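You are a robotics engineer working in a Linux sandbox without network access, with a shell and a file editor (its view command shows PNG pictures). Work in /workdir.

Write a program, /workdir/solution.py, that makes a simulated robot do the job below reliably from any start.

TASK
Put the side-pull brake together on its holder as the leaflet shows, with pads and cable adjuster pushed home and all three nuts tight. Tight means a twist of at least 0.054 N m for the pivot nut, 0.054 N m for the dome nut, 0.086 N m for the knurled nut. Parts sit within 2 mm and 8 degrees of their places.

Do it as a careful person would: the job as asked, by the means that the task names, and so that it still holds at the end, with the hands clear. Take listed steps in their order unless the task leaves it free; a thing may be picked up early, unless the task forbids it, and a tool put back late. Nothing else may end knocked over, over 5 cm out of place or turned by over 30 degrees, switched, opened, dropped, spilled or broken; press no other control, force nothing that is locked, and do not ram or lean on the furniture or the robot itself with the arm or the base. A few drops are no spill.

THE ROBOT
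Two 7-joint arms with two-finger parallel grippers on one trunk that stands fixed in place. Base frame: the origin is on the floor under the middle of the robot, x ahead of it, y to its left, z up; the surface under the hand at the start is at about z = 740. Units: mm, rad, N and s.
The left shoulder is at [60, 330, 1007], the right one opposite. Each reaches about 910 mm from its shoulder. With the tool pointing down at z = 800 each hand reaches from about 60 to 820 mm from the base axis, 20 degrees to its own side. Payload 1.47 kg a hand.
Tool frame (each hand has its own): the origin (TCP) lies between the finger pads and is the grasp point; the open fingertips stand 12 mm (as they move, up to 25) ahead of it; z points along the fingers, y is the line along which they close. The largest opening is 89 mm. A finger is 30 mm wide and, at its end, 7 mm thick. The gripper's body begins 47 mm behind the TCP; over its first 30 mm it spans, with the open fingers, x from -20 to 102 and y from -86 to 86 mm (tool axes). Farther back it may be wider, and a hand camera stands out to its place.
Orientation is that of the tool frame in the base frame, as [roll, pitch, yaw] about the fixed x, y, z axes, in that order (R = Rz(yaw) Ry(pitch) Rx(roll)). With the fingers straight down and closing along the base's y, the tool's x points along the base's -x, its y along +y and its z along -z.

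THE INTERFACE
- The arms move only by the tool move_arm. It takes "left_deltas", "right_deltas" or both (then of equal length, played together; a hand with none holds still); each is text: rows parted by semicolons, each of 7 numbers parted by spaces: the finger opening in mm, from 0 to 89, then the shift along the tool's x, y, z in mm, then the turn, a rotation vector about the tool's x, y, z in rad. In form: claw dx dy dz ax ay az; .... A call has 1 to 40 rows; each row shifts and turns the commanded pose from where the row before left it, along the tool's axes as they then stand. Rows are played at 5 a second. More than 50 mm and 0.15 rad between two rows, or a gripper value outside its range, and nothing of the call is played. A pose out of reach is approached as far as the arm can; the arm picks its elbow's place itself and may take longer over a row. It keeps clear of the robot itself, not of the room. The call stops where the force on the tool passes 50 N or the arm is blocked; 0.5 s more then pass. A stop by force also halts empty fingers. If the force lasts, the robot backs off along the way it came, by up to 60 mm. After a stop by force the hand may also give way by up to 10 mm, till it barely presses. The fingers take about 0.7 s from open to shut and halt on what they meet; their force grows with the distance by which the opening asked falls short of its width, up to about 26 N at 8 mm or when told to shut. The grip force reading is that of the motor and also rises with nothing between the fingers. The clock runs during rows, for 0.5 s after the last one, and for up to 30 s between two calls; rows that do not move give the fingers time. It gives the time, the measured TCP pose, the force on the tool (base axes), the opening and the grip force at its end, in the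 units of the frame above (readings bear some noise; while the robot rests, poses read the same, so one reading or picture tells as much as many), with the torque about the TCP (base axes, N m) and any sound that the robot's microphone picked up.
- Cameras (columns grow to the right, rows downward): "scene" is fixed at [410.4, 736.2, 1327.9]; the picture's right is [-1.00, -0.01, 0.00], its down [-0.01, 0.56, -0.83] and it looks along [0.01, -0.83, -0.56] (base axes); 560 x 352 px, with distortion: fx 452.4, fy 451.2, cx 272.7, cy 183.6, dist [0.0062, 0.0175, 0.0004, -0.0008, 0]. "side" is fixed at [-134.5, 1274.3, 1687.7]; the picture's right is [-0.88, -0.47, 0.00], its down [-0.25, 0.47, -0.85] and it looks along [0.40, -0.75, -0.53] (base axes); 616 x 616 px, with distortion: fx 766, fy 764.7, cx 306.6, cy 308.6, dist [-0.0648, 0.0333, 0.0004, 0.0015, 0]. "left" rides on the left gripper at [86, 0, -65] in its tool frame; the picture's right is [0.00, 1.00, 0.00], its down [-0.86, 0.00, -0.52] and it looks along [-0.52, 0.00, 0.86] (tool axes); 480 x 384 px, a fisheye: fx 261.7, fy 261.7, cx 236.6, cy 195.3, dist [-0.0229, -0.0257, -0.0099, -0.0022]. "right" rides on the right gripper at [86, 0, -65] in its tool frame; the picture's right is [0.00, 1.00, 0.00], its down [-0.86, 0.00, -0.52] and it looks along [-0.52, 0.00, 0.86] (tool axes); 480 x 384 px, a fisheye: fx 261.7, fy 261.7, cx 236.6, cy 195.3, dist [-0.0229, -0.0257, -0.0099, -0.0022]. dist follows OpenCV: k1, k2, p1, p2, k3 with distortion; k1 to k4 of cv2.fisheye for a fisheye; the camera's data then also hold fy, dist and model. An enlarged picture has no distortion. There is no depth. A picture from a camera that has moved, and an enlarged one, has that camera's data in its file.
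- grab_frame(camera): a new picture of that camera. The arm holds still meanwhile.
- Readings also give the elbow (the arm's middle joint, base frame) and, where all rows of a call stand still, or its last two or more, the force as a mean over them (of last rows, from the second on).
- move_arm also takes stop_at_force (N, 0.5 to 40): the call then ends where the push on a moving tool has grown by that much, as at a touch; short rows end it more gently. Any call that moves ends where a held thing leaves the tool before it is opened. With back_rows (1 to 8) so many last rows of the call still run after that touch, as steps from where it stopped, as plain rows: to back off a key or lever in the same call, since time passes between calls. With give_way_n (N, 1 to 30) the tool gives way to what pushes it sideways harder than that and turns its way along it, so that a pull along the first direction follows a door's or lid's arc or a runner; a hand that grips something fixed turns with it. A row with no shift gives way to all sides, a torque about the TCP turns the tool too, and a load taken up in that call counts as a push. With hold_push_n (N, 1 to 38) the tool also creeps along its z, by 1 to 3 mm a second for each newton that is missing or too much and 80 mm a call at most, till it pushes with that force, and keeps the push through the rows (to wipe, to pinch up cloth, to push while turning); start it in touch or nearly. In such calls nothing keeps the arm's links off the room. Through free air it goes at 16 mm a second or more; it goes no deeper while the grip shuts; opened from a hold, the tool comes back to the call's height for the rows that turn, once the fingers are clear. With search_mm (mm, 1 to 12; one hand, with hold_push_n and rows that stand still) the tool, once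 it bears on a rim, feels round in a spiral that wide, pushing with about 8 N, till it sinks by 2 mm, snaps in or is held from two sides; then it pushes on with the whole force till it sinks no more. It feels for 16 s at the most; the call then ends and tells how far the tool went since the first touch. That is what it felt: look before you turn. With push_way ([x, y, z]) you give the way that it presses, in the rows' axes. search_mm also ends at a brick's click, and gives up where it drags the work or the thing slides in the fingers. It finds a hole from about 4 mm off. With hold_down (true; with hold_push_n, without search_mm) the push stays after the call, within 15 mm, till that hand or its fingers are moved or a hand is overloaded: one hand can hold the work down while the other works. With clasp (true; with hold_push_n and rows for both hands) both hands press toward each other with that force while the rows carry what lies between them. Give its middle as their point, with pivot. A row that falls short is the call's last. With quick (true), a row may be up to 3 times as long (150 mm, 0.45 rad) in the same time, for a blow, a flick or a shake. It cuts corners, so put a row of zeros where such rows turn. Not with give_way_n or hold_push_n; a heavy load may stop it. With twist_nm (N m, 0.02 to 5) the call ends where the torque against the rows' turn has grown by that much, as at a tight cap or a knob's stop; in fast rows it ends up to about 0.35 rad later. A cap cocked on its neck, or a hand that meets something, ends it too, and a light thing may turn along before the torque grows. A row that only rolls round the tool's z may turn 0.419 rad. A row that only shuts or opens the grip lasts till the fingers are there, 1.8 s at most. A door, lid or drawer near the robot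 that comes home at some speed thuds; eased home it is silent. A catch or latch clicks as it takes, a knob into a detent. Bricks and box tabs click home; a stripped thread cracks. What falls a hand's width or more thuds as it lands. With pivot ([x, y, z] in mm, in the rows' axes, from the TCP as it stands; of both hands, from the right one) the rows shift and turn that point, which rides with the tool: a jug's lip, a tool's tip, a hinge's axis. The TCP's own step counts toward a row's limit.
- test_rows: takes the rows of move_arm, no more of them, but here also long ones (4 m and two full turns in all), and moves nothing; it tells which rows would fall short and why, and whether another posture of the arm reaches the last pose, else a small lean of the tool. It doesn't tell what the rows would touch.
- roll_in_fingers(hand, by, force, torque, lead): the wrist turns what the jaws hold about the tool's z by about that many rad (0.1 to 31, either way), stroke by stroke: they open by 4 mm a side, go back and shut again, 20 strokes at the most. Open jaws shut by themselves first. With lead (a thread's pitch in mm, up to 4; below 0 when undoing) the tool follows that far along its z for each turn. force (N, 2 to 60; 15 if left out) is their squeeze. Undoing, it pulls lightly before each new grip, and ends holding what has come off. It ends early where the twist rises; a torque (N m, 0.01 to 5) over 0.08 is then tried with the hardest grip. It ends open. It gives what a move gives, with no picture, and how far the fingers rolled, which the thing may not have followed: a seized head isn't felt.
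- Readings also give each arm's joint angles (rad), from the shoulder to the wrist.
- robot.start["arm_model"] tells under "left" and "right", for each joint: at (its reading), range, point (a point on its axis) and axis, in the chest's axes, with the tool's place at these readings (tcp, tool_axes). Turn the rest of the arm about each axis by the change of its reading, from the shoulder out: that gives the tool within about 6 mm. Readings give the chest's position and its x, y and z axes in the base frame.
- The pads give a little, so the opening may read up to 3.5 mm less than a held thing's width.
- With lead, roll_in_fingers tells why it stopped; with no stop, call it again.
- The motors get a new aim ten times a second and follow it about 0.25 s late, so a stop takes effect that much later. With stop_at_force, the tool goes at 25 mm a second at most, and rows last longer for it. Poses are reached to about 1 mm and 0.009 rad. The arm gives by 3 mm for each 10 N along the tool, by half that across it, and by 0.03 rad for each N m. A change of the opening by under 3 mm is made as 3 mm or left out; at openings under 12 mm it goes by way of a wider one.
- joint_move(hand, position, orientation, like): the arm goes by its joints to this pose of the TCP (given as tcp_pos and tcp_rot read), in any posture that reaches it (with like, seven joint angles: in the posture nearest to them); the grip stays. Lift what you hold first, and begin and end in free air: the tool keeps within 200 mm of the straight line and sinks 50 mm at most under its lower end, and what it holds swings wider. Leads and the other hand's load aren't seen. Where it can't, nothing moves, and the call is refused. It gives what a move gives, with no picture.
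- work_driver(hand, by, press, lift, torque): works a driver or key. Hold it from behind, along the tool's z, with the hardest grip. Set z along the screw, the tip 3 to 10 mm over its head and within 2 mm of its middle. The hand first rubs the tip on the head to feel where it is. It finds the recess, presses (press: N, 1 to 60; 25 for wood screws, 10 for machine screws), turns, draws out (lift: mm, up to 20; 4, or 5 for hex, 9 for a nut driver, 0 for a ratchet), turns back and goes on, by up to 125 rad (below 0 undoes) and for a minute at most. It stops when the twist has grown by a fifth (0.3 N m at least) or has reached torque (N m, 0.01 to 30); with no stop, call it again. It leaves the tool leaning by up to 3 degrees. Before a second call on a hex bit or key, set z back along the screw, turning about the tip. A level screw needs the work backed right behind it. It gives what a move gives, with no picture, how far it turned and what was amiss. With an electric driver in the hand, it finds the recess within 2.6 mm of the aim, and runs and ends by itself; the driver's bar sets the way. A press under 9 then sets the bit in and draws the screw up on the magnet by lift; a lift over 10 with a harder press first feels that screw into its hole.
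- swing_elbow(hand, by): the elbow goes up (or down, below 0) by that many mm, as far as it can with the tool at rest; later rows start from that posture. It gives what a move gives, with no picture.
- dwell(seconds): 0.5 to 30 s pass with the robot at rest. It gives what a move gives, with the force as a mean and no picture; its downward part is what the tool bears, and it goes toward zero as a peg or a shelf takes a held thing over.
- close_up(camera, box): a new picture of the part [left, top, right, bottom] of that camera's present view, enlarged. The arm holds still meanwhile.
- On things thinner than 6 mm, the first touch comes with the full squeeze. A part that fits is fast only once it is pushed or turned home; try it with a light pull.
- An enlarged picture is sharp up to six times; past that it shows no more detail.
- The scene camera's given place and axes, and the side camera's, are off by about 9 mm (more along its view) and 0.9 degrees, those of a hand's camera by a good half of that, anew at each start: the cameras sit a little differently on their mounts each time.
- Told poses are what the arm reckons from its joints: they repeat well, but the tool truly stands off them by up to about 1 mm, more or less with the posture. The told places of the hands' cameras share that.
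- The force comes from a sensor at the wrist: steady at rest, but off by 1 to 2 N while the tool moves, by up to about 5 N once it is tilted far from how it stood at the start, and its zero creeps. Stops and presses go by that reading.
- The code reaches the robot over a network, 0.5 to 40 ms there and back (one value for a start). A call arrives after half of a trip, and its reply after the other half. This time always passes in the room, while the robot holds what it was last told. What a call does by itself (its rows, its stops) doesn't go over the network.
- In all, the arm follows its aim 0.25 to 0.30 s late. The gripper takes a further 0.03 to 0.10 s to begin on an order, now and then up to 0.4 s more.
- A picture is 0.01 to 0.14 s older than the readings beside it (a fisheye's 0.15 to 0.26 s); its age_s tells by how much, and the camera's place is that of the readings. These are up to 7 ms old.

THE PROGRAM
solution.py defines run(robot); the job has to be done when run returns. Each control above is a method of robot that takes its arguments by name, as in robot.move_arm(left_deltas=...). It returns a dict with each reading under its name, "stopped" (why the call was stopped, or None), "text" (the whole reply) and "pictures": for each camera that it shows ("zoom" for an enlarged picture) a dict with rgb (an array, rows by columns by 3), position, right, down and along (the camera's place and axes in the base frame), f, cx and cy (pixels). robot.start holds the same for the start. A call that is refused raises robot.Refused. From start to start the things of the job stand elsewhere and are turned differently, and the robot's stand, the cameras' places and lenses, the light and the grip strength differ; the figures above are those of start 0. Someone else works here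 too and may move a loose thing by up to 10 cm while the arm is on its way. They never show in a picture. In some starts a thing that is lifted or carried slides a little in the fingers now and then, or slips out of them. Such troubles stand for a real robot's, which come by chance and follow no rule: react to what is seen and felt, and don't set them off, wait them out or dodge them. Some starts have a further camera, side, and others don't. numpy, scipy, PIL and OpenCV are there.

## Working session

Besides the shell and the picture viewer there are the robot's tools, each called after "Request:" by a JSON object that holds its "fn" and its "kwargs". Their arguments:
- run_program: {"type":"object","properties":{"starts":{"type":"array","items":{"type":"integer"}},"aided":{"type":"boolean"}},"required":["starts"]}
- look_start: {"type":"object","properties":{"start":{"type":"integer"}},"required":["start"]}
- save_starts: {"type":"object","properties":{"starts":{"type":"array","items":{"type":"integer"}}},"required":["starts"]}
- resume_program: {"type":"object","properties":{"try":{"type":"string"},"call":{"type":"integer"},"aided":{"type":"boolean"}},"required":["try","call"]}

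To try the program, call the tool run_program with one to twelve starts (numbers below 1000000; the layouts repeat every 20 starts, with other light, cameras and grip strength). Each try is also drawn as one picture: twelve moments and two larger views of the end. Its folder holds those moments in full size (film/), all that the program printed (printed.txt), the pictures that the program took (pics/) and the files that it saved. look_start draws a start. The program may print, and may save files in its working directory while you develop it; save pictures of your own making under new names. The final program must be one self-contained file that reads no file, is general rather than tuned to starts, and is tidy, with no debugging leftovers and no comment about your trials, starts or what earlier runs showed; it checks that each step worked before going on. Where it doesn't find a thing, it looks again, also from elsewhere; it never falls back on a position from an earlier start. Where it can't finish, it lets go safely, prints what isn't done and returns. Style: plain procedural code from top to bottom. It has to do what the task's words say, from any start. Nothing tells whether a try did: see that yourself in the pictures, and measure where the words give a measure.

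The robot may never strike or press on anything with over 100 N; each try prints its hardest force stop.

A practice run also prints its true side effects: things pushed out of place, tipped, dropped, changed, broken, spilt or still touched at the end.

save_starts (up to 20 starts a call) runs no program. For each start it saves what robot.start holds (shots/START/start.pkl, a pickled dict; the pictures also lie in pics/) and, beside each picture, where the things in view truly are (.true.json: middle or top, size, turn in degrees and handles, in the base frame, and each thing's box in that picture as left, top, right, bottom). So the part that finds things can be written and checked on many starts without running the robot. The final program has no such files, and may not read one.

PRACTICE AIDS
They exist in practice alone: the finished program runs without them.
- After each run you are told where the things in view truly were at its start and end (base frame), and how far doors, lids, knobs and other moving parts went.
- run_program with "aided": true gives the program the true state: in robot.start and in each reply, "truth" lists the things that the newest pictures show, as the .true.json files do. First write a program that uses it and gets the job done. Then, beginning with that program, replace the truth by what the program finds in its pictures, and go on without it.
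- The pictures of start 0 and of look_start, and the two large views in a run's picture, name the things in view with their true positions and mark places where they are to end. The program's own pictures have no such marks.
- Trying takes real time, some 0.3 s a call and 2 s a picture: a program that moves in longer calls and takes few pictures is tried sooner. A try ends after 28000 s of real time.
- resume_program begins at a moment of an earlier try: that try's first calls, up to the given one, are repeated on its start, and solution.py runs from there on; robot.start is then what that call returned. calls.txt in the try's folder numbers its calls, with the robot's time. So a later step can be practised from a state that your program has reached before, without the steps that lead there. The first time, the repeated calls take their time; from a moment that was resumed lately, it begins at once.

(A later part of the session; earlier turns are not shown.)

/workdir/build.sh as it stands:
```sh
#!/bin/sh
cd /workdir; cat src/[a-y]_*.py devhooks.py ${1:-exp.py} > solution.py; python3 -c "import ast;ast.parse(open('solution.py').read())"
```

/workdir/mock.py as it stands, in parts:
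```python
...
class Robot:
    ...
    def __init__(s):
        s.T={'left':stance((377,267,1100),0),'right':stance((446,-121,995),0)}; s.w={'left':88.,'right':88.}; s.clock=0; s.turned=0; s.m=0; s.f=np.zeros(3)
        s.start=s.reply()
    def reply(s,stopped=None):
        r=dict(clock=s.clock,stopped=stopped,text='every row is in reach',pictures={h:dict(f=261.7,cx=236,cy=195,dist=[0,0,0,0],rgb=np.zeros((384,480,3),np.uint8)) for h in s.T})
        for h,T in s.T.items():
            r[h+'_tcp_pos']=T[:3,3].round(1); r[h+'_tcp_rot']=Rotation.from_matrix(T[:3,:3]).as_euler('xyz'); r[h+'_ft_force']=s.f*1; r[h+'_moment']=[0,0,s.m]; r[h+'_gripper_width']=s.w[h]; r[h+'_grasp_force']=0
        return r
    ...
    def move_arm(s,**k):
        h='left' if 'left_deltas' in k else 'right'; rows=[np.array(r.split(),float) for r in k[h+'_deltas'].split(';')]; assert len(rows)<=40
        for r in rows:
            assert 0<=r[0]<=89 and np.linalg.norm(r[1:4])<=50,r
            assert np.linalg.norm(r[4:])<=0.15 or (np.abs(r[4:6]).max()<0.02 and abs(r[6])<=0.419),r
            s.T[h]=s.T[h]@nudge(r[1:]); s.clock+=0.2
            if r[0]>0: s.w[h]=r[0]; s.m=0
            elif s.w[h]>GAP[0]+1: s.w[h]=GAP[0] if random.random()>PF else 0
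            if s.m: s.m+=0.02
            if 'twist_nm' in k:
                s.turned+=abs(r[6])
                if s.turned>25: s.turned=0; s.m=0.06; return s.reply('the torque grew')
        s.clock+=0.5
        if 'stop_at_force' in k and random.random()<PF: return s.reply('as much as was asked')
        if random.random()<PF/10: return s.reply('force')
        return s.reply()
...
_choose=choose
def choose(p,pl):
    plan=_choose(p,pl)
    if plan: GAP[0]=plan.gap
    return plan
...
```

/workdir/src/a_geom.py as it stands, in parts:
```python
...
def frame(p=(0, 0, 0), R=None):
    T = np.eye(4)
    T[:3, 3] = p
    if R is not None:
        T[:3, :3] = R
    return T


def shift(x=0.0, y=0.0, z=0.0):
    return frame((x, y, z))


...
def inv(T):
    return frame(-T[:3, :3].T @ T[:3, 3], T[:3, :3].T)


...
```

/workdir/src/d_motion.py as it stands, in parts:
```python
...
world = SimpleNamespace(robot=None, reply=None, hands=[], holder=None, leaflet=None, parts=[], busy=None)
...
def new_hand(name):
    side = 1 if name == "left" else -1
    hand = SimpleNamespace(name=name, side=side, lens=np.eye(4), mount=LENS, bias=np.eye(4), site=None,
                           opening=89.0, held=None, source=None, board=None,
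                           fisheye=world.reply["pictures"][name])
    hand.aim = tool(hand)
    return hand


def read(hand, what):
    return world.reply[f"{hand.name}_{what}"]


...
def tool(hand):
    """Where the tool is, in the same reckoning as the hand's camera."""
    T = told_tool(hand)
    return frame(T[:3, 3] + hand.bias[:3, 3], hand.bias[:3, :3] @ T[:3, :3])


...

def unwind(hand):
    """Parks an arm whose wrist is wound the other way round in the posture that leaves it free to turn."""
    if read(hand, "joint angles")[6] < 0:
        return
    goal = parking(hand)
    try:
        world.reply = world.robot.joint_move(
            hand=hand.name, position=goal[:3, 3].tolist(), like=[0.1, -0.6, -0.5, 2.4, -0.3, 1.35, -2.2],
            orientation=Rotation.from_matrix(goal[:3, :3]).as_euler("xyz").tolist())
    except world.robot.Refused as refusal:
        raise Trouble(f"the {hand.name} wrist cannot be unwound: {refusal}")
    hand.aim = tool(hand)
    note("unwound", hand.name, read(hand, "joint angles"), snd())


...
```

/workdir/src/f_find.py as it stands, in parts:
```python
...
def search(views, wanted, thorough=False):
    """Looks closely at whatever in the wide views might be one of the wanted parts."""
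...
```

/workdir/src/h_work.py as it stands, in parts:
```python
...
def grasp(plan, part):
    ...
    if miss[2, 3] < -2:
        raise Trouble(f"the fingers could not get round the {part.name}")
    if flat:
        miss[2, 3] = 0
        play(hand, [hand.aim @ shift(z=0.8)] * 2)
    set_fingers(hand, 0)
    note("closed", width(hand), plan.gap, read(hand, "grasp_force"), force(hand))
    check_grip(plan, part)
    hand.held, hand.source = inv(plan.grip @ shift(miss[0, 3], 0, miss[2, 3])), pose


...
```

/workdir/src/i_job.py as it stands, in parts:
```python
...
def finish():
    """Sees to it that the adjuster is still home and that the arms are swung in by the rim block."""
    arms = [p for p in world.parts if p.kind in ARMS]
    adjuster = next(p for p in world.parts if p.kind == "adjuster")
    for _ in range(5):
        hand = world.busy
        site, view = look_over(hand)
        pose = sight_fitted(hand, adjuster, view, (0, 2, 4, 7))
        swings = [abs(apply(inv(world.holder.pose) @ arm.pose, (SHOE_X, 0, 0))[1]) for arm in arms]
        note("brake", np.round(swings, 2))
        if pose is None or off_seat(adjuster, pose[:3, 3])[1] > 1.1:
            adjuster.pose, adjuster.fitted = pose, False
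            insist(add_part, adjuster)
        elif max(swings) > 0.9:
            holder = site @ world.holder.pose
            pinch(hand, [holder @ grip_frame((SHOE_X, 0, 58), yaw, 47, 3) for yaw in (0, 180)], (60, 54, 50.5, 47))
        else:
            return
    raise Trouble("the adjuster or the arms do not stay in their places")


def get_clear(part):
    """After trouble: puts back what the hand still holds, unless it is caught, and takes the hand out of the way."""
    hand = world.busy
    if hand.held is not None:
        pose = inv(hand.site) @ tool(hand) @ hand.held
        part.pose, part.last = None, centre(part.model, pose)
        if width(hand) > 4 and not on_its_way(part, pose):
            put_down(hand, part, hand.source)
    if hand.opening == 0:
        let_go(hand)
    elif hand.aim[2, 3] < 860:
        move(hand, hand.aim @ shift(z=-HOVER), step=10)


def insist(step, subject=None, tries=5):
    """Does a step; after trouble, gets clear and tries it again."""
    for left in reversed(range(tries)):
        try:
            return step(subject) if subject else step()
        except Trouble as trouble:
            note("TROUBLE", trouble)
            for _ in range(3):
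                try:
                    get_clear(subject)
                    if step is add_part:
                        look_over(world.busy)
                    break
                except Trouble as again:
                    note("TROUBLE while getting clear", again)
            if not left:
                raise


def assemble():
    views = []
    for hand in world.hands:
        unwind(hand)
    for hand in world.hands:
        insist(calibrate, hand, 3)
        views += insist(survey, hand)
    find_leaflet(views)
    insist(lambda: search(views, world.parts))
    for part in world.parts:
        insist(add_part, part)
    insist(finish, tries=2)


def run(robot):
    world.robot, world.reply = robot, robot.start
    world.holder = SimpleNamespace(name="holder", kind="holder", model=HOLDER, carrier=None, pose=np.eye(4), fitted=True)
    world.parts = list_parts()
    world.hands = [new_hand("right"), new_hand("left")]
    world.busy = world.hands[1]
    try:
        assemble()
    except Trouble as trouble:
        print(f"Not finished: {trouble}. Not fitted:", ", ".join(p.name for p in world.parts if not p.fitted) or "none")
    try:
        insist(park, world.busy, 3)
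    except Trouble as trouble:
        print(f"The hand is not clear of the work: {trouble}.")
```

```bash
cd /workdir; cat src/g_plan.py; cat src/e_look.py
```

```text
# ---------------------------------------------------------------- choosing grips

MAP_CORNER, MAP_SIZE = np.array([-340, -440]), (880, 640)

# Where a part may be gripped: the point between the pads, the heading of the fingers' flat side (degrees), the
# part's width there, how far the fingertips reach past the point, and a cost.
GRIPS = {
    "spacer": [((0, 0, 4), a, 18, 2.5, 0) for a in range(0, 180, 15)],
    "knurled": [((0, 0, 4), a, 16, 1.8, 0) for a in range(0, 180, 15)],
    "nut": [((0, 0, 2.5), a, 10, 1.6, 0) for a in (0, 60, 120)],
    "dome": [((0, 0, 2.5), a, 10, 1.6, 0) for a in (0, 60, 120)],
    "spring": [((1.4, 0, 3), 90, 18.8, 3, 0)],
    "red": [((0, 0, 3), 76, 17.9, 3.8, 0), ((0.8, 29, 3), 93, 13.1, 3.8, 2),
            ((-7.6, -15.5, 3), 64, 17.3, 3.8, 1), ((-13.5, -23.3, 3), 44, 16.9, 3.8, 1.5),
            ((-18.5, -26.7, 3), 33, 17.5, 3.8, 2.5)],
    "silver": [((-13.8, 23.2, 3), 137, 17, 3.8, 0), ((-18.5, 26.7, 3), 147, 17.5, 3.8, 1),
               ((25.5, 33, 3), 70, 13.6, 3.8, 1)],
    "pad": [((0, 0, 38), 90, 13, 4, 0)],
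    "adjuster": [((17.2, 0, 0), 0, 13, 2.5, 0)],
}
for kind, across in (("brass", 16.6), ("nylon", 16.8), ("steel", 14.8)):
    GRIPS[kind] = [((0, 0, 1), a, across, depth, cost) for a in range(0, 180, 15) for depth, cost in ((3.3, 0), (1, 3))]

# Where a part may be gripped from any slant, to be moved or turned over: the point, the heading and the width.
HANDLES = {kind: [GRIPS[kind][0][:3]] for kind in ROUND + ("spring",)}
HANDLES["nut"] = HANDLES["dome"] = [((0, 0, 2.5), a, 11.6 if a % 60 else 10) for a in range(0, 180, 30)]
HANDLES["pad"] = [((0, 0, 32), 90, 13), ((2, 0, 32), 0, 11.5)]
HANDLES["adjuster"] = [((6.5, 0, 0), 0, 13)]
HANDLES["red"] = [((0, 0, 3), 76, 17.9), ((SHOE_X, -21.8, 14), 0, 8.5), ((SHOE_X, -21.8, -9), 0, 8.5),
                  ((SHOE_X, -26.1, 3), 0, 17)]
HANDLES["silver"] = [((30, 56.5, 2.8), 90, 12), ((SHOE_X, 21.8, -9), 0, 8.5), ((SHOE_X, 26.1, 3), 0, 17)]
RESTS = {"red": swing((-0.28, -0.03, 0.96), Z), "silver": swing((-0.33, 0.22, 0.92), Z)}


def relief(without):
    """Height maps of the site without one part: widened a little, and widened by a comfortable margin."""
    cells = np.mgrid[:MAP_SIZE[0], :MAP_SIZE[1]][::-1].transpose(1, 2, 0) + MAP_CORNER
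    heights = floor_at(cells).astype(np.float32)
    shape = placed(world.holder.pose, HOLDER["shape"][1:]) + RACK["shape"]
    for part in world.parts:
        if part is not without and part.pose is not None:
            shape = shape + placed(part.pose, part.model["shape"])
    bands = [loft[k:k + 2].reshape(-1, 3) for loft in shape for k in range(len(loft) - 1)]
    tops = np.full(MAP_SIZE, -99, np.float32)
    for band in sorted(bands, key=lambda b: b[:, 2].max()):
        cv2.fillConvexPoly(tops, cv2.convexHull(np.round(band[:, :2] - MAP_CORNER).astype(np.int32)), band[:, 2].max())
    heights = np.maximum(heights, tops)
    return [np.maximum(cv2.dilate(heights, cv2.getStructuringElement(cv2.MORPH_ELLIPSE, (n, n))),
                       leaflet_at(cells, margin)) for n, margin in ((3, 2), (9, 12))]


def overlap(heights, points):
    """How far points would have to rise to be clear of a height map."""
    cell = np.clip(np.round(points[:, 1::-1] - MAP_CORNER[::-1]).astype(int), 0, np.array(MAP_SIZE) - 1)
    return float((heights[cell[:, 0], cell[:, 1]] - points[:, 2]).max())


def crowding(maps, points):
    """The cost of how near the hand comes to other things."""
    tight, roomy = overlap(maps[0], points), overlap(maps[1], points)
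    return 30 * max(tight - 0.3, 0) + 1.5 * max(tight + 1, 0) + 0.6 * min(max(roomy - max(tight, 0), 0), 8)


def lean_of(T):
    """How many degrees a tool frame is from pointing straight down."""
    return 180 - np.degrees(tilt(T))


def awkwardness(hand, T):
    """The cost of a tool frame's lean and of its yaw."""
    lean, yaw = lean_of(T), hand.side * yaw_of(hand, T)
    return (lean / 25) ** 2 + 100 * max(lean - 66, 0) + 3 * max(0.2 - yaw, 0) + 2 * max(yaw - 3.3, 0)


def flipped(kind, T):
    middle = MODELS[kind]["middle"]
    return T @ shift(*middle) @ turn(X, np.pi) @ shift(*-middle)


def righted(kind, T):
    """The most upright of the poses that look the same as T."""
    if kind == "adjuster":
        up = T[2, :3]
        return T @ turn(X, np.arctan2(-up[1], up[2]))
    if T[2, 2] < 0 and kind not in ARMS + ("dome",):
        T = flipped(kind, T)
    if kind in ROUND and tilt(T) > 0.02:
        T = T @ turn(Z, heading(T[2, :2]))
    return T


def twins(kind, T):
    """Poses that look the same as T and give other slanted grips."""
    if kind in ROUND and tilt(T) < 0.1:
        return [T @ turn(Z, a) for a in np.arange(4) * np.pi / 4]
    return [T, flipped(kind, T)] if tilt(T) > 0.6 and kind not in ARMS + ("dome", "adjuster") else [T]


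def grip_frame(point, yaw, gap, depth, pitch=0.0, aside=0.0):
    return (shift(*point) @ turn(Z, np.radians(yaw)) @ turn(Y, np.radians(pitch)) @ DOWN
            @ shift(aside, 0, depth - tip(gap)))


def fitting_grips(kind):
    """Grips (tool frame in the part's frame, width, cost) with which a part can be fitted."""
    variants = [(0, 0, 0)]
    if kind in ARMS:
        variants += [(pitch, 0, 3) for pitch in (-7, 7)]
    elif kind in WASHERS + ("spacer", "pad"):
        variants += [(0, aside, 1.5 + abs(aside) / 6) for aside in (-11, -6, 6, 11)]
    return [(grip_frame(point, yaw + half, gap, depth, pitch, aside), gap, cost + extra)
            for point, yaw, gap, depth, cost in GRIPS[kind] for half in (0, 180) for pitch, aside, extra in variants]


def handling_grips(kind):
    """Grips with which a part can be moved, and in which only the pads touch it."""
    grips, depths = [], (4, 6) if kind in ARMS else (1, 3) if kind in WASHERS else (2, 4)
    for point, yaw, gap in HANDLES[kind]:
        middles, halves = hand_boxes(gap + 1.5)
        for half, pitch, depth, aside in product((0, 180), range(-165, 181, 15), depths, (-12.5, -8, 0, 8, 12.5)):
            G = grip_frame(point, yaw + half, gap, depth, pitch, aside)
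            if not (np.abs(apply(inv(G), MODELS[kind]["points"])[:, None] - middles) < halves).all(2).any():
                grips.append((G, gap, abs(aside) / 12 + 2 * (depth == depths[0])))
    return grips


def takeable(hand, pose, grips, maps):
    """The grips that reach a part at this pose, each with its cost and its opening, cheapest first."""
    found = []
    for G, gap, cost in grips:
        T = pose @ G
        cost += awkwardness(hand, T)
        if cost < 40 and abs(T[2, 1]) < 0.6:
            extra, opening = min((extra + crowding(maps, apply(T, hand_points(opening))), opening)
                                 for opening, extra in ((round(gap + 8), 0), (round(gap + 4), 2.5)))
            found.append((cost + extra, G, gap, opening))
    return sorted((f for f in found if f[0] < 40), key=lambda f: f[0])


def seat_turns(part):
    """The poses on its seat that are all right for a part."""
    if part.kind in ROUND + NUTS:
        return [seat_of(part) @ turn(Z, a) for a in np.arange(24) * np.pi / 12]
    return [seat_of(part)]


def fitting_plans(hand, part, maps):
    """Ways for a hand to take a part and fit it."""
    plans, best_yaw = [], 3.1 if part.kind in NUTS and hand.side > 0 else 1.6
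    for cost, G, gap, opening in takeable(hand, part.pose, fitting_grips(part.kind), maps)[:60]:
        points = apply(G, hand_points(gap + 6))
        options = []
        for S in seat_turns(part):
            lift = max(overlap(maps[0], apply(S, points)) + 0.5, 0) if part.kind in WASHERS else 0
            S = raised(S, min(lift, 3.5))
            yaw = hand.side * yaw_of(hand, S @ G)
            options.append((crowding(maps, apply(S, points)) + awkwardness(hand, S @ G) + abs(yaw - best_yaw), S))
        extra, S = min(options, key=lambda o: o[0])
        plans.append(SimpleNamespace(hand=hand, cost=cost + extra, pose=part.pose, grip=G, gap=gap, opening=opening,
                                     goal=S, fits=True))
    return plans


def free_spot(maps, near, radius):
    """The nearest place on the bare board with room around it."""
    bare = (np.abs(maps[0]) < 0.01).astype(np.uint8)
    room = cv2.distanceTransform(bare, cv2.DIST_L2, 3)
    cells = np.argwhere(room >= min(radius, room.max()))[:, ::-1] + MAP_CORNER
    return np.r_[cells[np.linalg.norm(cells - near[:2], axis=1).argmin()], 0]


def moving_plans(hand, part, maps, grips, stands, drop):
    """Ways for a hand to take a part and let it go on a free spot, or at most drop mm over it.

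    stands(pose, grip) lists how the part may be turned then, each with a cost.
    """
    ways, plans = [], []
    for pose in twins(part.kind, part.pose):
        for cost, G, gap, opening in takeable(hand, pose, grips, maps):
            for U, extra in stands(pose, G):
                U = shift(*-np.r_[centre(part.model, U)[:2], apply(U, part.model["points"])[:, 2].min()]) @ U
                lift = max(1 - apply(U @ G, hand_points(gap + 8))[:, 2].min(), 0)
                extra += lift / 2 + 50 * max(lift - drop, 0)
                ways.append(SimpleNamespace(hand=hand, cost=cost + extra, pose=pose, grip=G, gap=gap, opening=opening,
                                            goal=raised(U, lift), fits=False))
    spot = free_spot(maps, centre(part.model, part.pose), part.model["radius"] + 22)
    for way in sorted(ways, key=lambda w: w.cost + (lean_of(w.goal @ w.grip) / 25) ** 2)[:40]:
        for angle in np.arange(12) * np.pi / 6:
            goal = shift(*spot) @ turn(Z, angle) @ way.goal
            T = goal @ way.grip
            outward = T[:2, 2] @ unit((1, -0.5 * hand.side))
            cost = way.cost + awkwardness(hand, T) + crowding(maps, apply(T, hand_points(way.gap + 8))) - 2 * outward
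            plans.append(SimpleNamespace(**dict(vars(way), cost=cost, goal=goal)))
    return plans


def turning_plans(hand, part, maps):
    """Ways to set a part down upright, or so nearly that it tips the right way."""
    leans, drop = {"pad": ((0,), 0.5), "dome": ((0, 15, 30), 6)}.get(part.kind, ((0, 20, 40), 14))
    rest = RESTS.get(part.kind, np.eye(4))

    def stands(_, G):
        toward_upright = rotvec(swing((rest @ G)[:3, 2], -Z)) / max(lean_of(rest @ G), 1)
        return [(turn(toward_upright, lean) @ rest, lean / 12) for lean in leans
                if 0 <= lean_of(rest @ G) - lean < 66]

    grips = [grip for grip in handling_grips(part.kind) if lean_of(rest @ grip[0]) < 66 + leans[-1]]
    return moving_plans(hand, part, maps, grips, stands, drop)


def shifting_plans(hand, part, maps):
    """Ways to set a part down as it lies where there is more room, its top or its shoe toward the robot."""
    plans = moving_plans(hand, part, maps, handling_grips(part.kind), lambda pose, _: [(pose, 0)], 4)
    for plan in plans:
        plan.cost += 4 + 4 * (-plan.goal[0, 0] if part.kind in ARMS else plan.goal[0, 2])
    return plans


def alike(hand, T, others):
    """How many of the pairs (hand, tool frame) are close to this one."""
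    return sum(h is hand and np.linalg.norm(rotvec(inv(F) @ T)) < 0.3 and np.linalg.norm((F - T)[:3, 3]) < 30
               for h, F in others)


def choose(part, planner, limit):
    """The cheapest plan that is in a hand's reach, or None; grips that have been tried count against a plan."""
    maps = relief(part)
    plans = []
    for hand in world.hands:
        across = max(-hand.side * apply(hand.site, centre(part.model, part.pose))[1], 0)
        for plan in planner(hand, part, maps):
            if plan.cost < limit:
                plan.cost += (across / 40 + 0.5 * (hand is not world.busy)
                              + 3 * alike(hand, hand.site @ plan.pose @ plan.grip, part.tried))
                plans.append(plan)
    failed = []
    for plan in sorted(plans, key=lambda p: p.cost):
        hand = plan.hand
        start, end = hand.site @ plan.pose @ plan.grip, hand.site @ plan.goal @ plan.grip
        if alike(hand, start, failed) or alike(hand, end, failed):
            continue
        take_turn(hand)
        there = route(hand, hand.aim, start @ shift(z=-HOVER)) + [start]
        if not reachable(hand, there):
            failed.append((hand, start))
        elif not reachable(hand, there + route(hand, start, end)):
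            failed.append((hand, end))
        else:
            part.tried.append((hand, start))
            note("PLAN", planner.__name__, part.name, hand.name, round(plan.cost, 1), plan.opening, plan.grip[:3, 3].round(1), "yaws", round(yaw_of(hand, start), 2), round(yaw_of(hand, end), 2), "leans", np.degrees(np.arccos(-np.clip([start[2, 2], end[2, 2]], -1, 1))).round(), "z", plan.goal[2, 3].round(1), "unreachable", len(failed))
            return plan
    note("no plan", planner.__name__, len(plans), len(failed))
    return None


# ---------------------------------------------------------------- looking

def camera(hand):
    return tool(hand) @ hand.mount


def picture(hand, window):
    """An enlarged picture of a window of the hand's camera; also brings the tool's reading in line with it."""
    shot = world.robot.close_up(camera=hand.name, box=[float(v) for v in window])["pictures"]["zoom"]
    u, _, v = np.linalg.svd(np.c_[shot["right"], shot["down"], shot["along"]])
    view = {key: shot[key] for key in ("rgb", "f", "cx", "cy")}
    view.update(told=frame(shot["position"], u @ v), opening=width(hand))
    view["cam"] = view["told"] @ hand.lens
    view["tool"] = view["cam"] @ inv(hand.mount)
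    before, told = tool(hand), told_tool(hand)
    hand.bias = frame(view["tool"][:3, 3] - told[:3, 3], view["tool"][:3, :3] @ told[:3, :3].T)
    hand.aim = tool(hand) @ inv(before) @ hand.aim
    return view


def look(hand, point, half):
    """An enlarged picture of about half mm to each side of a point."""
    lens = hand.fisheye
    at = apply(inv(camera(hand)), point)
    angle = np.arctan2(np.hypot(at[0], at[1]), at[2])
    radius = lens["f"] * angle * (1 + lens["dist"][0] * angle ** 2 + lens["dist"][1] * angle ** 4)
    rows, columns = lens["rgb"].shape[:2]
    reach = float(np.clip(lens["f"] * half / np.linalg.norm(at), 36, rows / 2 - 20))
    u, v = np.clip(unit(at[:2]) * radius + (lens["cx"], lens["cy"]), reach, (columns - reach, rows - reach))
    return picture(hand, (u - reach, v - reach, u + reach, v + reach))


def own_fingers(hand, view):
    """The hand's fingers as covers for outline."""
    if "fingers" not in view:
        view["fingers"] = [finger_model(view["opening"]), knuckle_model(view["opening"])]
        for model in view["fingers"]:
            model["slack"] = -0.5
    return [(model, inv(hand.mount)) for model in view["fingers"]]


def vantage(hand, point, yaw, distance, lean=0.0, above=0.25):
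    """The tool frame from which the camera sees point at this distance, a little clear of the fingers."""
    T = turn(Z, yaw) @ turn(Y, lean) @ DOWN
    return shift(*point - apply(T @ hand.mount, distance * unit((0, -above, 1)))) @ T


def go_look(hand, point, half, distance=220.0, yaws=(0, 0.8, 1.6, 2.4, 3.1), above=0.25):
    """Takes the open hand to the first vantage in reach and looks at a point of the site; None if there is none."""
    take_turn(hand)
    point = apply(hand.site, point)
    for lean in (0.0, -0.25):
        for yaw in yaws:
            goals = route(hand, hand.aim, vantage(hand, point, hand.side * yaw, distance, lean, above))
            if clear_of_leaflet(hand, goals[-1]) and reachable(hand, goals):
                move(hand, goals[0])
                hand.opening = 89.0
                move(hand, *goals[1:])
                return look(hand, point, half)
    return None


def chroma(rgb):
    """Lightness, red over green and green over blue, as logarithms."""
    c = np.log(cv2.GaussianBlur(rgb.astype(np.float32), (0, 0), 1.0) + 12)
    return np.stack([c.mean(2), c[..., 0] - c[..., 1], c[..., 1] - c[..., 2]], -1)


def spot_holder(view, top):
    """The middle and the heading of the blue plate in a wide view, or None."""
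    warmth, best = chroma(view["rgb"])[..., 1:].sum(2), None
    for level in np.arange(-0.7, 0.25, 0.1):
        blue = cv2.morphologyEx((warmth < level).astype(np.uint8), cv2.MORPH_OPEN, np.ones((3, 3)))
        for contour in cv2.findContours(blue, cv2.RETR_EXTERNAL, cv2.CHAIN_APPROX_NONE)[0]:
            points = on_level(view, contour[:, 0], top)[:, :2].astype(np.float32)
            middle, size, angle = cv2.minAreaRect(points)
            filled = cv2.contourArea(points) / max(np.prod(size), 1)
            misfit = abs(min(size) - 126) + abs(max(size) - 138) + 100 * (1 - filled)
            if misfit < 65 and (best is None or misfit < best[0]):
                best = misfit, np.array(middle), np.radians(angle + (90 if size[0] > size[1] else 0))
    return best and best[1:]


def find_site(hand):
    """Roughly where the holder stands, looked for from above."""
    board_top = 740 + BOARD_THICK
    for x, y in ((400, 60), (320, 160), (480, 160), (400, -80)):
        move(hand, stance((x, hand.side * y, 1020), 0))
        seen = spot_holder(picture(hand, (60, 5, 415, 360)), board_top + PLATE_TOP)
        if seen is None:
            continue
        view = look(hand, (*seen[0], board_top + PLATE_TOP), 105)
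        tries = []
        for angle in seen[1] + np.arange(4) * np.pi / 2:
            S = shift(*seen[0], board_top) @ turn(Z, angle) @ shift(14, -6)
            q, quality = fit(lambda q: [(view, HOLDER, inv(view["cam"]) @ S @ nudge(q), own_fingers(hand, view))],
                             np.zeros(6), (8, 8, 8, 0.01, 0.01, 0.05), (40, 30, 20, 14, 9, 6, 4, 3))
            tries.append((quality, S @ shift(*q[:3]) @ turn(Z, q[5])))
        quality, S = max(tries, key=lambda t: t[0])
        if quality > 0.55:
            return S, view
    raise Trouble("the holder was not found")


def calibrate(hand):
    """Finds how the camera really sits on the hand, from the holder seen all round and from the fingers."""
    take_turn(hand)
    S, first = find_site(hand)
    middle = apply(S, (-14, 6, 25))
    holder_views, finger_views = [first], []
    for yaw, distance, opening in ((0, 210, 89), (1.5, 260, 60), (3.0, 210, 30)):
        goal = vantage(hand, middle, hand.side * yaw, distance)
        if reachable(hand, [goal]):
            hand.opening = opening
            move(hand, goal)
            holder_views.append(look(hand, middle, 90))
            finger_views.append(look(hand, apply(tool(hand), (0, 0, tip(opening))), 18 + opening / 2))
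    if len(finger_views) < 2:
        raise Trouble("the holder could not be seen from all round")
    fingers = [(finger_model(v["opening"]), knuckle_model(v["opening"])) for v in finger_views]

    # The parameters: the camera's error (6), the site's (4), the fingers' (3) and that of each posture (3 each).
    def holder_sights(q):
        site = S @ shift(*q[6:9]) @ turn(Z, q[9])
        return [(v, HOLDER, inv(shift(*error) @ v["told"] @ nudge(q[:6])) @ site, own_fingers(hand, v))
                for v, error in zip(holder_views, q[13:].reshape(-1, 3))]

    def finger_sights(q):
        T = inv(shift(*q[10:13]) @ LENS @ nudge(q[:6]))
        return [(v, f, T, [(k, T)]) for v, (f, k) in zip(finger_views, fingers)]

    spread = np.r_[8, 8, 8, 0.01, 0.01, 0.01, 10, 10, 10, 0.02, 1.5, 0.5, 1.5, np.full(3 * len(holder_views), 0.3)]
    q, _ = fit(holder_sights, 0 * spread, spread, (60, 45, 30, 20, 14, 9, 6), 8)
    # Turning about the upright leaves the camera's height on the hand open; only the fingers show it.
    higher = np.zeros(len(q))
    higher[:3], higher[8] = -LENS[2, :3], 1
    tries = [fit(lambda h: finger_sights(q + h * higher), [start], [4], (14, 9, 6), 8) for start in range(-32, 33, 4)]
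    q = q + max(tries, key=lambda t: t[1])[0] * higher
    hand.mount = LENS @ nudge(q[:6])
    q, quality = fit(lambda q: holder_sights(q) + finger_sights(q), q, spread, (16, 11, 7, 5, 3, 3), 6)
    quality = min(quality, fit(finger_sights, q, 1e-3 * spread, (3,))[1])
    note("calibrated", hand.name, len(holder_views), (q[:13] * np.r_[1, 1, 1, 1e3, 1e3, 1e3, 1, 1, 1, 1e3, 1, 1, 1]).round(1), round(quality, 2), (S @ shift(*q[6:9]))[:3, 3].round(2))
    if quality < 0.35:
        raise Trouble("the camera could not be calibrated")
    hand.lens, hand.mount = nudge(q[:6]), shift(*q[10:13]) @ LENS @ nudge(q[:6])
    hand.site = S @ shift(*q[6:9]) @ turn(Z, q[9])
    grid = np.mgrid[-170:91:10, -230:231:10, 0:1].reshape(3, -1).T
    grid = apply(hand.site, grid[np.abs(grid[:, :2] - (-14, 6)).max(1) > 85])
    samples = []
    for view in holder_views + [look(hand, middle, 130)]:
        uv = pixels(dict(view, cam=view["told"] @ hand.lens), grid).astype(int)
        uv = uv[((uv >= 0) & (uv < view["rgb"].shape[1::-1])).all(1)]
        samples.append(chroma(view["rgb"])[uv[:, 1], uv[:, 0]])
    hand.board = np.median(np.concatenate(samples), 0)
```

```bash
cd /workdir; cat src/f_find.py
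```

```text
# ---------------------------------------------------------------- finding parts

def ramp(value, none, full):
    return np.clip((value - none) / (full - none), 0, 1)


def likeness(hand, view, colour):
    """How much each pixel looks like a colour, judged against the board's colour."""
    if colour not in view:
        light, red, yellow = np.moveaxis(chroma(view["rgb"]) - hand.board, 2, 0)
        warm = red + yellow
        not_blue = ramp(warm, -0.85, -0.68)
        if colour == "red":
            share = ramp(red - 0.5 * yellow, 0.25, 0.5)
        elif colour == "brass":
            share = ramp(yellow - 0.5 * np.abs(red), 0.04, 0.22)
        elif colour == "grey":
            share = ramp(warm, -0.12, -0.32) * not_blue * ramp(red, 0.1, 0) * ramp(light, -0.45, -0.05)
        else:
            share = np.minimum(ramp(warm, -0.05, -0.22) * not_blue * ramp(light, -0.1, -0.35),
                               ramp(-light / 0.35 - warm / 0.2, 2.1, 4.0))
        view[colour] = share.astype(np.float32)
    return view[colour]


def site_in(hand, view):
    return inv(view["cam"]) @ hand.site


def paint(canvas, view, shape, T, scale=1.0, corner=(0, 0)):
    """Fills the silhouette of a shape whose frame in the camera's frame is T."""
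    for loft in shape:
        seen = apply(T, loft)
        if seen[..., 2].min() > 10:
            uv = np.round((project(view, seen) - corner) * scale * 8).astype(np.int32)
            for k in range(len(uv) - 1):
                cv2.fillConvexPoly(canvas, cv2.convexHull(uv[k:k + 2].reshape(-1, 2)), 1, cv2.LINE_8, 3)
    return canvas


def covers(hand, view, part, near, radius):
    """The things that may hide a part: the fingers, the holder and the parts within radius of a place."""
    C = site_in(hand, view)
    return own_fingers(hand, view) + [
        (p.model, C @ p.pose) for p in [world.holder] + world.parts if p is not part and p.pose is not None
        and np.linalg.norm(centre(p.model, p.pose) - near) < p.model["radius"] + radius]


def centre(model, T):
    return apply(T, model["middle"])


def unexplained(hand, view, colour, known):
    """The likeness of a colour, without the known things."""
    mask = np.zeros(view["rgb"].shape[:2], np.uint8)
    for model, T in known:
        shape = model["shape"][1:] if model is HOLDER else model["shape"]
        paint(mask, view, shape, T)
    return likeness(hand, view, colour) * (1 - cv2.dilate(mask, np.ones((5, 5))))


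def contrast_mask(inside, border):
    """Weights that give the mean within a silhouette less the mean just around it."""
    around = cv2.dilate(inside, cv2.getStructuringElement(cv2.MORPH_ELLIPSE, (2 * border + 1,) * 2)) - inside
    return (inside / max(inside.sum(), 1) - around / max(around.sum(), 1)).astype(np.float32)


def refine(hand, part, pose, views, spread, reaches=(8, 5, 3, 3), colour=None):
    """Fits a part's pose on the site to views; spread is along and about the site's axes."""
    middle = centre(part.model, pose)
    known = [covers(hand, view, part, middle, part.model["radius"] + 40) + [(SLAB, site_in(hand, view))]
             for view in views]

    def moved(q):
        return shift(*middle) @ nudge(q) @ shift(*-middle) @ pose

    def sights(q):
        return [(v, part.model, shift(*error) @ site_in(hand, v) @ moved(q), k)
                for v, k, error in zip(views, known, [(0, 0), *q[6:].reshape(-1, 2)])]

    # Each further view is from another posture of the arm, with a small error of its own.
    spread = np.r_[spread, [0.6, 0.6] * (len(views) - 1)]
    q, quality = fit(sights, 0 * spread, spread, reaches, 7 if colour else 4, colour)
    return moved(q), quality


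def colour_match(hand, part, pose, views):
    """How well a part's silhouette stands out in its colour, from about 0 to 1."""
    scores = []
    for view in views:
        T = site_in(hand, view) @ pose
        inside = paint(np.zeros(view["rgb"].shape[:2], np.uint8), view, part.model["painted"], T)
        weights = contrast_mask(inside, int(2 * view["f"] / np.linalg.norm(T[:3, 3])) + 1)
        known = covers(hand, view, part, centre(part.model, pose), part.model["radius"] + 40)
        scores.append((weights * unexplained(hand, view, COLOURS[part.kind], known)).sum())
    return float(np.mean(scores))


def judge(hand, part, pose, views, spread, reaches=(12, 8, 5, 3, 3)):
    """A fitted pose and a score of how well both the edges and the colour agree with it."""
    pose, quality = refine(hand, part, pose, views, spread, reaches)
    return pose, np.cbrt(quality ** 2 * max(colour_match(hand, part, pose, views), 0))


def rough_poses(hand, part, views, guess, upset):
    """The best places near guess for each way in which a part may lie, best first."""
    model = part.model
    pitch, reach = model["radius"] / 20, 14 + model["radius"] / 3
    top = 50 if floor_at(guess) > 0 else 17
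    steps = np.arange(-reach, reach, max(pitch, 1.0))
    grid = np.stack(np.meshgrid(guess[0] + steps, guess[1] + steps, np.arange(-10, top, max(pitch, 1.5))), -1)
    grid = grid.reshape(-1, 3)
    foot = np.r_[guess[:2], floor_at(guess)]
    afloat = 0 if part.kind in ARMS else 0.1 * ramp(np.abs(grid[:, 2] - floor_at(grid)), 1.5, 5)
    poses = []
    for T in resting_turns(part.kind, upset):
        low = apply(T, model["points"])[:, 2].min()
        poses.append(shift(*foot - np.r_[centre(model, T)[:2], low]) @ T)
    maps = []
    for view in views:
        C = site_in(hand, view)
        scale = np.linalg.norm(apply(C, foot)) / view["f"] / pitch
        offsets = np.round((project(view, apply(C, grid)) - project(view, apply(C, foot))) * scale).astype(int)
        first = offsets.min(0)
        corner = project(view, apply(C, foot + Z * min(model["radius"], 16))) - 36 / scale
        share = unexplained(hand, view, COLOURS[part.kind], covers(hand, view, part, foot, model["radius"] + 70))
        share = cv2.GaussianBlur(share, (0, 0), 0.4 / scale)
        crop = cv2.warpAffine(share, np.c_[np.eye(2) * scale, -corner * scale - first],
                              [int(n) for n in offsets.max(0) - first + 72])
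        maps.append((view, C, scale, corner, crop, offsets - first))
    found = []
    for T in poses:
        total = -afloat * len(views)
        for view, C, scale, corner, crop, offsets in maps:
            inside = paint(np.zeros((72, 72), np.uint8), view, model["painted"], C @ T, scale, corner)
            total = total + cv2.matchTemplate(crop, contrast_mask(inside, 3), cv2.TM_CCORR)[offsets[:, 1], offsets[:, 0]]
        found.append((total.max() / len(views), shift(*grid[total.argmax()] - foot) @ T))
    return sorted(found, key=lambda f: -f[0])


def clearance(part, pose):
    """How far a part is over the floor or the peg that it would rest on."""
    points = apply(pose, part.model["points"])
    gaps = [(points[:, 2] - floor_at(points)).min()]
    if any(np.linalg.norm(centre(part.model, pose)[:2] - peg) < 14 for peg in PEGS.values()):
        gaps += [points[:, 2].min() - PEG_TOP, points[:, 2].min() - PEG_TOP - 4]
    return min(gaps, key=abs)


def recognise(hand, part, views, guess, upset=False):
    """The likeliest pose of a part near guess, and a score that is over about 0.45 where it is the part."""
    best, tried = (0.0, None), []
    for rough, pose in rough_poses(hand, part, views, guess, upset):
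        face = 0 if part.kind in ARMS else tuple(pose[2, :3].round(1))
        if rough < 0.15 or tried.count(face) >= {"spring": 24, "red": 8, "silver": 8}.get(part.kind, 3):
            continue
        tried.append(face)
        if part.kind in ARMS:
            pose, _ = refine(hand, part, pose, views, (4, 4, 4, 0.2, 0.2, 0.2), (26, 18, 12, 8), COLOURS[part.kind])
        pose, score = judge(hand, part, pose, views, (3, 3, 3, 0.12, 0.12, 0.15), (14, 10, 7, 5, 3, 3))
        if part.kind not in ARMS:
            score *= 1 - 0.2 * ramp(abs(clearance(part, pose)), 2, 6)
        best = max(best, (score, pose), key=lambda b: b[0])
    return best


def settled(hand, part, pose, views):
    """The pose of a small part, made to rest exactly on what is under it and fitted again."""
    pose = righted(part.kind, pose)
    if part.kind in ARMS:
        return pose
    middle = centre(part.model, pose)
    upright = tilt(pose) < (0.06 if part.kind == "pad" else 0.14)
    rest = shift(*middle) @ swing(pose[:3, 2], Z) @ shift(*-middle) @ pose if upright else pose
    gap, lean = clearance(part, rest), 1e-5 if upright else 0.05
    if abs(gap) > 3.5:
        return pose
    return refine(hand, part, raised(rest, -gap), views, (2, 2, 1e-3, lean, lean, 0.05))[0]


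def blobs(hand, view, colour, radius):
    """Places (strength, point) where something of a colour and about this radius lies that isn't known yet."""
    known = covers(hand, view, None, np.zeros(3), 1000)
    if world.leaflet is not None:
        known.append((LEAFLET, site_in(hand, view) @ world.leaflet))
    per_mm = view["f"] / (view["cam"][2, 3] - hand.site[2, 3])

    def disc(mm):
        return cv2.getStructuringElement(cv2.MORPH_ELLIPSE, (int(mm * per_mm) | 1,) * 2)

    share = cv2.morphologyEx(unexplained(hand, view, colour, known), cv2.MORPH_OPEN, disc(2.5))
    share = share - cv2.morphologyEx(likeness(hand, view, colour), cv2.MORPH_OPEN, disc(28))
    size = min(0.45 * radius, 17)
    share = cv2.GaussianBlur(np.maximum(share, 0), (0, 0), size * per_mm) * max(size / 8, 1)
    peaks = np.argwhere((share >= cv2.dilate(share, disc(3 * size))) & (share > 0.12))
    points = apply(inv(hand.site), on_level(view, peaks[:, ::-1], hand.site[2, 3] + 5))
    return [(share[v, u] * (0.4 if leaflet_at(p, 4) > -BOARD_THICK else 1), p) for (v, u), p in zip(peaks, points)
            if BOARD[0] - 68 < p[0] < BOARD[1] + 140 and 8 < min(u, v) and max(u, v) < len(share) - 8]


def nearest_hand(place):
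    y = apply(world.hands[0].site, place)[1]
    return max(world.hands, key=lambda hand: hand.side * y + 100 * (hand is world.busy))


def examine(wanted, place, upset):
    """Looks closely at a place from several sides and takes note of the wanted part that lies there, if one does."""
    hand, views, results = nearest_hand(place), [], [(0.0, None, None, None)]
    half = max(part.model["radius"] for part in wanted) + 30
    kinds = {part.kind: part for part in reversed(wanted)}
    for yaws in ((0, 0.5, 3.1), (1.9, 1.5, 2.4, 1.1), (3.4, 3.0, 2.6, 0.9)):
        if view := go_look(hand, place, half, 220, yaws, 0.1):
            results += [(*recognise(hand, part, [other, view], place, rare), part, [other, view]) for other in views
                        for part in kinds.values() for rare in {False, upset and part.kind in ARMS}]
            views.append(view)
            note("examined", hand.name, place.round(), [(r[2].kind, round(r[0], 2)) for r in results[1:]], view["n"])
        score, pose, part, pair = max(results, key=lambda r: r[0])
        if len(views) > 1 and not 0.26 < score < 0.58:
            break
    if score < 0.45:
        return
    rivals = {p.kind: p for p in world.parts if not p.fitted and COLOURS[p.kind] == COLOURS[part.kind]
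              and p.kind not in (*kinds, *ARMS) and part.kind not in ARMS}
    if all(recognise(hand, rival, pair, place)[0] < score + 0.08 for rival in rivals.values()):
        part.pose = settled(hand, part, pose, pair)
        note("  found", part.name, apply(hand.site, centre(part.model, part.pose)).round(1), round(np.degrees(tilt(part.pose))))


def survey(hand, places=None, yaws=(0, 0.8, 1.6, 2.4, 3.1)):
    """Wide views of some places, or of the hand's half of the table."""
    places = places or [(x, hand.side * y, 0) for x, y in ((75, 90), (75, 280), (-125, 280), (-125, 90))]
    return [(hand, view) for view in (go_look(hand, place, 135, 340, yaws, 0.3) for place in places) if view]


def find_leaflet(views):
    """Notes where the leaflet stands, from the edges of its bright face."""
    def sights(q):
        T = shift(q[0], q[1], -BOARD_THICK) @ turn(Z, q[2])
        return [(view, LEAFLET, site_in(hand, view) @ T, own_fingers(hand, view)) for hand, view in views]

    for hand, view in views:
        view["bright"] = ramp(chroma(view["rgb"])[..., 0] - hand.board[0], -0.6, 0.1).astype(np.float32)
    rough = [fit(sights, (x, y, 0), (20, 20, 0.1), (60, 40, 25, 12), 16, "bright")
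             for x in (145, 175) for y in range(-120, 121, 40)]
    q = max(rough, key=lambda t: t[1])[0]
    q, quality = fit(sights, q, (5, 5, 0.02), (12, 8, 5, 3), 8)
    note("leaflet", q.round(2), round(quality, 2), [round(r[1], 2) for r in rough])
    if quality > 0.5:
        world.leaflet = shift(q[0], q[1], -BOARD_THICK) @ turn(Z, q[2])


def search(views, wanted, thorough=False):
    """Looks closely at whatever in the wide views might be one of the wanted parts."""
    for colour in ("brass", "black", "grey", "red"):
        seen = []
        while len(seen) < 5 and (missing := [p for p in wanted if p.pose is None and COLOURS[p.kind] == colour]):
            radii = {60 if p.kind in ARMS else min(p.model["radius"], 12) for p in missing}
            found = [(strength, point) for hand, view in views for radius in radii
                     for strength, point in blobs(hand, view, colour, radius)
                     if (thorough or strength > 0.25) and all(np.linalg.norm(point - p) > 14 for p in seen)]
            if not found:
                break
            note("blobs", colour, [(round(s, 2), p[:2].round()) for s, p in sorted(found, key=lambda b: -b[0])[:4]])
            seen.append(max(found, key=lambda blob: blob[0])[1])
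            examine(missing, seen[-1], thorough)


def seat_of(part):
    return part.carrier.pose @ part.seat


def off_seat(part, point):
    """How far a point is from the line along which a part goes onto its seat, and how far back along it."""
    offset = apply(inv(part.carrier.pose), point) - part.seat[:3, 3]
    return np.linalg.norm(np.cross(offset, part.back)), offset @ part.back


def on_its_way(part, pose):
    """Whether a part at this pose is already on its pin or in its slot."""
    aside, out = off_seat(part, pose[:3, 3])
    return aside < 2.5 and -3 < out < part.travel


def sight_fitted(hand, part, view, outs):
    """The pose of a part on its pin or in its slot, tried at these distances from its seat; None if it isn't there."""
    tries = []
    for out in outs:
        for angle in (0, 0.35, 0.7) if part.kind in ("nut", "dome") else (0,):
            pose = part.carrier.pose @ shift(*part.back * out) @ part.seat @ turn(Z, angle)
            spread = np.r_[0.7 + 0.8 * part.back, 0.02, 0.08 if part.kind == "adjuster" else 0.02,
                           0.15 if part.kind in NUTS else 0.03]
            pose, quality = refine(hand, part, pose, [view], spread, (12, 8, 5, 3, 3))
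            inside = paint(np.zeros(view["rgb"].shape[:2], np.uint8), view, part.model["painted"], site_in(hand, view) @ pose)
            colour = (likeness(hand, view, COLOURS[part.kind]) * inside).sum() / max(inside.sum(), 1)
            tries.append((np.sqrt(quality * colour), pose))
    score, pose = max(tries, key=lambda t: t[0])
    note("seat", part.name, round(score, 2), (inv(seat_of(part)) @ pose)[:3, 3].round(2), np.degrees(rotvec(inv(seat_of(part)) @ pose)).round(1), view["n"])
    return pose if score > 0.35 else None


def look_at_seat(hand, part):
    """Looks for a part on or over its seat from two sides."""
    for yaws in ((1.6, 1.1, 2.1), (0, 3.1, 0.5)):
        view = go_look(hand, centre(part.model, seat_of(part)), part.model["radius"] + 25, 170, yaws, 0.2)
        pose = view and sight_fitted(hand, part, view, np.arange(0, part.travel, 2.5))
        if pose is not None:
            return pose
    return None


def locate(part):
    """Finds a part again: on its seat or close to where it last was, else anywhere on the table."""
    hands = world.hands
    if part.last is not None:
        hand = nearest_hand(part.last)
        hands = sorted(hands, key=lambda h: h is not hand)
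        place = np.r_[part.last[:2], floor_at(part.last) + 5]
        if np.linalg.norm((part.last - centre(part.model, seat_of(part)))[:2]) < 30:
            part.pose = look_at_seat(hand, part)
        else:
            examine([part], place, True)
        if part.pose is None:
            search(survey(hand, [place]), [part], part.kind in ARMS)
    for yaws, thorough in (((0, 0.8, 1.6, 2.4, 3.1), part.kind in ARMS), ((2.4, 1.6, 3.1, 0.8), True)):
        for hand in hands:
            if part.pose is None:
                search(survey(hand, None, yaws), [part], thorough)
    if part.pose is None:
        raise Trouble(f"the {part.name} was not found")
```

```bash
cd /workdir; python3 - <<'EOF'
import re
def sub(f,a,b):
    s=open(f).read(); assert s.count(a)==1,(f,a,s.count(a)); open(f,'w').write(s.replace(a,b))
sub('src/d_motion.py','opening=89.0, held=None, source=None, board=None,','opening=89.0, cargo=None, held=None, source=None, board=None,')
sub('src/h_work.py','''    hand.held, hand.source = inv(plan.grip @ shift(miss[0, 3], 0, miss[2, 3])), pose''','''    hand.cargo, hand.held, hand.source = part, inv(plan.grip @ shift(miss[0, 3], 0, miss[2, 3])), pose''')
sub('src/i_job.py','''def get_clear(part):''','''def get_clear():''')
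sub('src/i_job.py','''    hand = world.busy
    if hand.held is not None:
        pose = inv(hand.site) @ tool(hand) @ hand.held
''','''    hand = world.busy
    if hand.held is not None:
        part, pose = hand.cargo, inv(hand.site) @ tool(hand) @ hand.held
''')
sub('src/i_job.py','''def insist(step, subject=None, tries=5):''','''def insist(step, *subjects, tries=5):''')
sub('src/i_job.py','''            return step(subject) if subject else step()''','''            return step(*subjects)''')
sub('src/i_job.py','''get_clear(subject)''','''get_clear()''')
sub('src/i_job.py','''        unwind(hand)
''','''        insist(unwind, hand, tries=2)
''')
sub('src/i_job.py','''insist(calibrate, hand, 3)''','''insist(calibrate, hand, tries=3)''')
sub('src/i_job.py','''insist(lambda: search(views, world.parts))''','''insist(search, views, world.parts)''')
sub('src/i_job.py','''insist(park, world.busy, 3)''','''insist(park, world.busy, tries=3)''')
# mock
sub('mock.py',"""r[h+'_grasp_force']=0""","""r[h+'_grasp_force']=0; r[h+'_joint angles']=[0,0,0,0,0,0,s.j7[h]]""")
sub('mock.py',"""        s.start=s.reply()
""","""        s.j7={'left':random.choice([-2,2]),'right':-2}
        s.start=s.reply()
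    def joint_move(s,hand,position,orientation,like):
        s.T[hand]=frame(position,Rotation.from_euler('xyz',orientation).as_matrix()); s.j7[hand]=-2; return s.reply()
""")
sub('mock.py',"""        s.clock+=0.5
""","""        if 'search_mm' in k: assert len(k['push_way'])==3
        s.clock+=0.5
""")
sub('mock.py',"""def choose(p,pl):
    plan=_choose(p,pl)""","""def choose(p,pl,lim):
    plan=_choose(p,pl,lim)""")
EOF
./build.sh; cat dev.py | head -20; time python3 mock.py 1 0 | tail -30
```

```text
import pickle,json,glob,sys
for _f in sorted(glob.glob('/workdir/src/[a-y]_*.py')): exec(compile(open(_f).read(),_f,'exec'))
from PIL import Image
from mont import mont
np.set_printoptions(precision=2,suppress=True,linewidth=160)
def told(z):
    R=np.c_[z['right'],z['down'],z['along']]; u,_,v=np.linalg.svd(R)
    return frame(z['position'],u@v)
def loadv(f):
    z=json.load(open(f+'.json')); z['rgb']=np.array(Image.open(f+'.png').convert('RGB')); z['told']=told(z); z['cam']=z['told']; return z
def loadp(f):
    P=pickle.load(open(f,'rb'))
    for z in P: z['told']=told(z); z['cam']=z['told']
    return P
def draw(view,items,scale=1,img=None,crop=False):
    im=cv2.resize(view['rgb'],None,fx=scale,fy=scale,interpolation=cv2.INTER_CUBIC) if img is None else img
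    U=[]
    for it in items:
        model,T=it[:2]; covers=it[2] if len(it)>2 else ()
        uv=outline(view,model,T,covers,4/scale)[1]; U.append(uv)
817 above [ 0.05  0.02 -3.53]
821 advance 0.03 [0. 0. 0.]
821 entry [0.05 0.02 3.87] [0. 0. 0.]
821 range 0.1 4.6
823 stroke False 0.0 5.3 [0. 0. 0.] 0.0 16 
830 stroke False 2.5 4.9 [0. 0. 0.] 0.0 16 
834 stroke False 7.0 4.2 [0. 0. 0.] 0.0 16 
838 stroke False 8.2 4.0 [0. 0. 0.] 0.0 16 
842 stroke False 9.3 3.8 [0. 0. 0.] 0.0 16 
845 stroke False 10.5 3.6 [0. 0. 0.] 0.0 16 
849 stroke False 11.6 3.5 [0. 0. 0.] 0.0 16 
852 stroke False 12.8 3.3 [0. 0. 0.] 0.0 16 
856 stroke False 13.9 3.1 [0. 0. 0.] 0.0 16 
860 stroke False 15.1 2.9 [0. 0. 0.] 0.0 16 
863 stroke False 16.2 2.7 [0. 0. 0.] 0.0 16 
867 stroke False 17.4 2.5 [0. 0. 0.] 0.0 16 
870 stroke False 18.5 2.4 [0. 0. 0.] 0.0 16 
874 stroke False 19.7 2.2 [0. 0. 0.] 0.0 16 
878 stroke False 20.8 2.0 [0. 0. 0.] 0.0 16 
881 stroke False 22.0 1.8 [0. 0. 0.] 0.0 16 
885 stroke False 23.1 1.6 [0. 0. 0.] 0.0 16 
888 stroke True 24.3 1.4 [0. 0. 0.] 0.06 16 
890   wrench [0.06 0.1  0.14 0.18] 0.106 16
890 TIGHT knurled nut 0.14 turns 4.03 1.4
894 seat knurled nut 0.89 [0. 0. 0.] [0. 0. 0.] 0
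894 DONE knurled nut
898 holder [0. 0. 0.] 0.8 at [0. 0.] 0.0 arms [(np.float64(0.7), array([0., 0.])), (np.float64(-0.7), array([0., 0.]))]
898 seat cable adjuster 0.89 [0. 0. 0.] [0. 0. 0.] 0
898 brake [0.63 0.63]
clock 901.2000000000471
real	0m25.589s
user	0m23.751s
sys	0m0.612s
```

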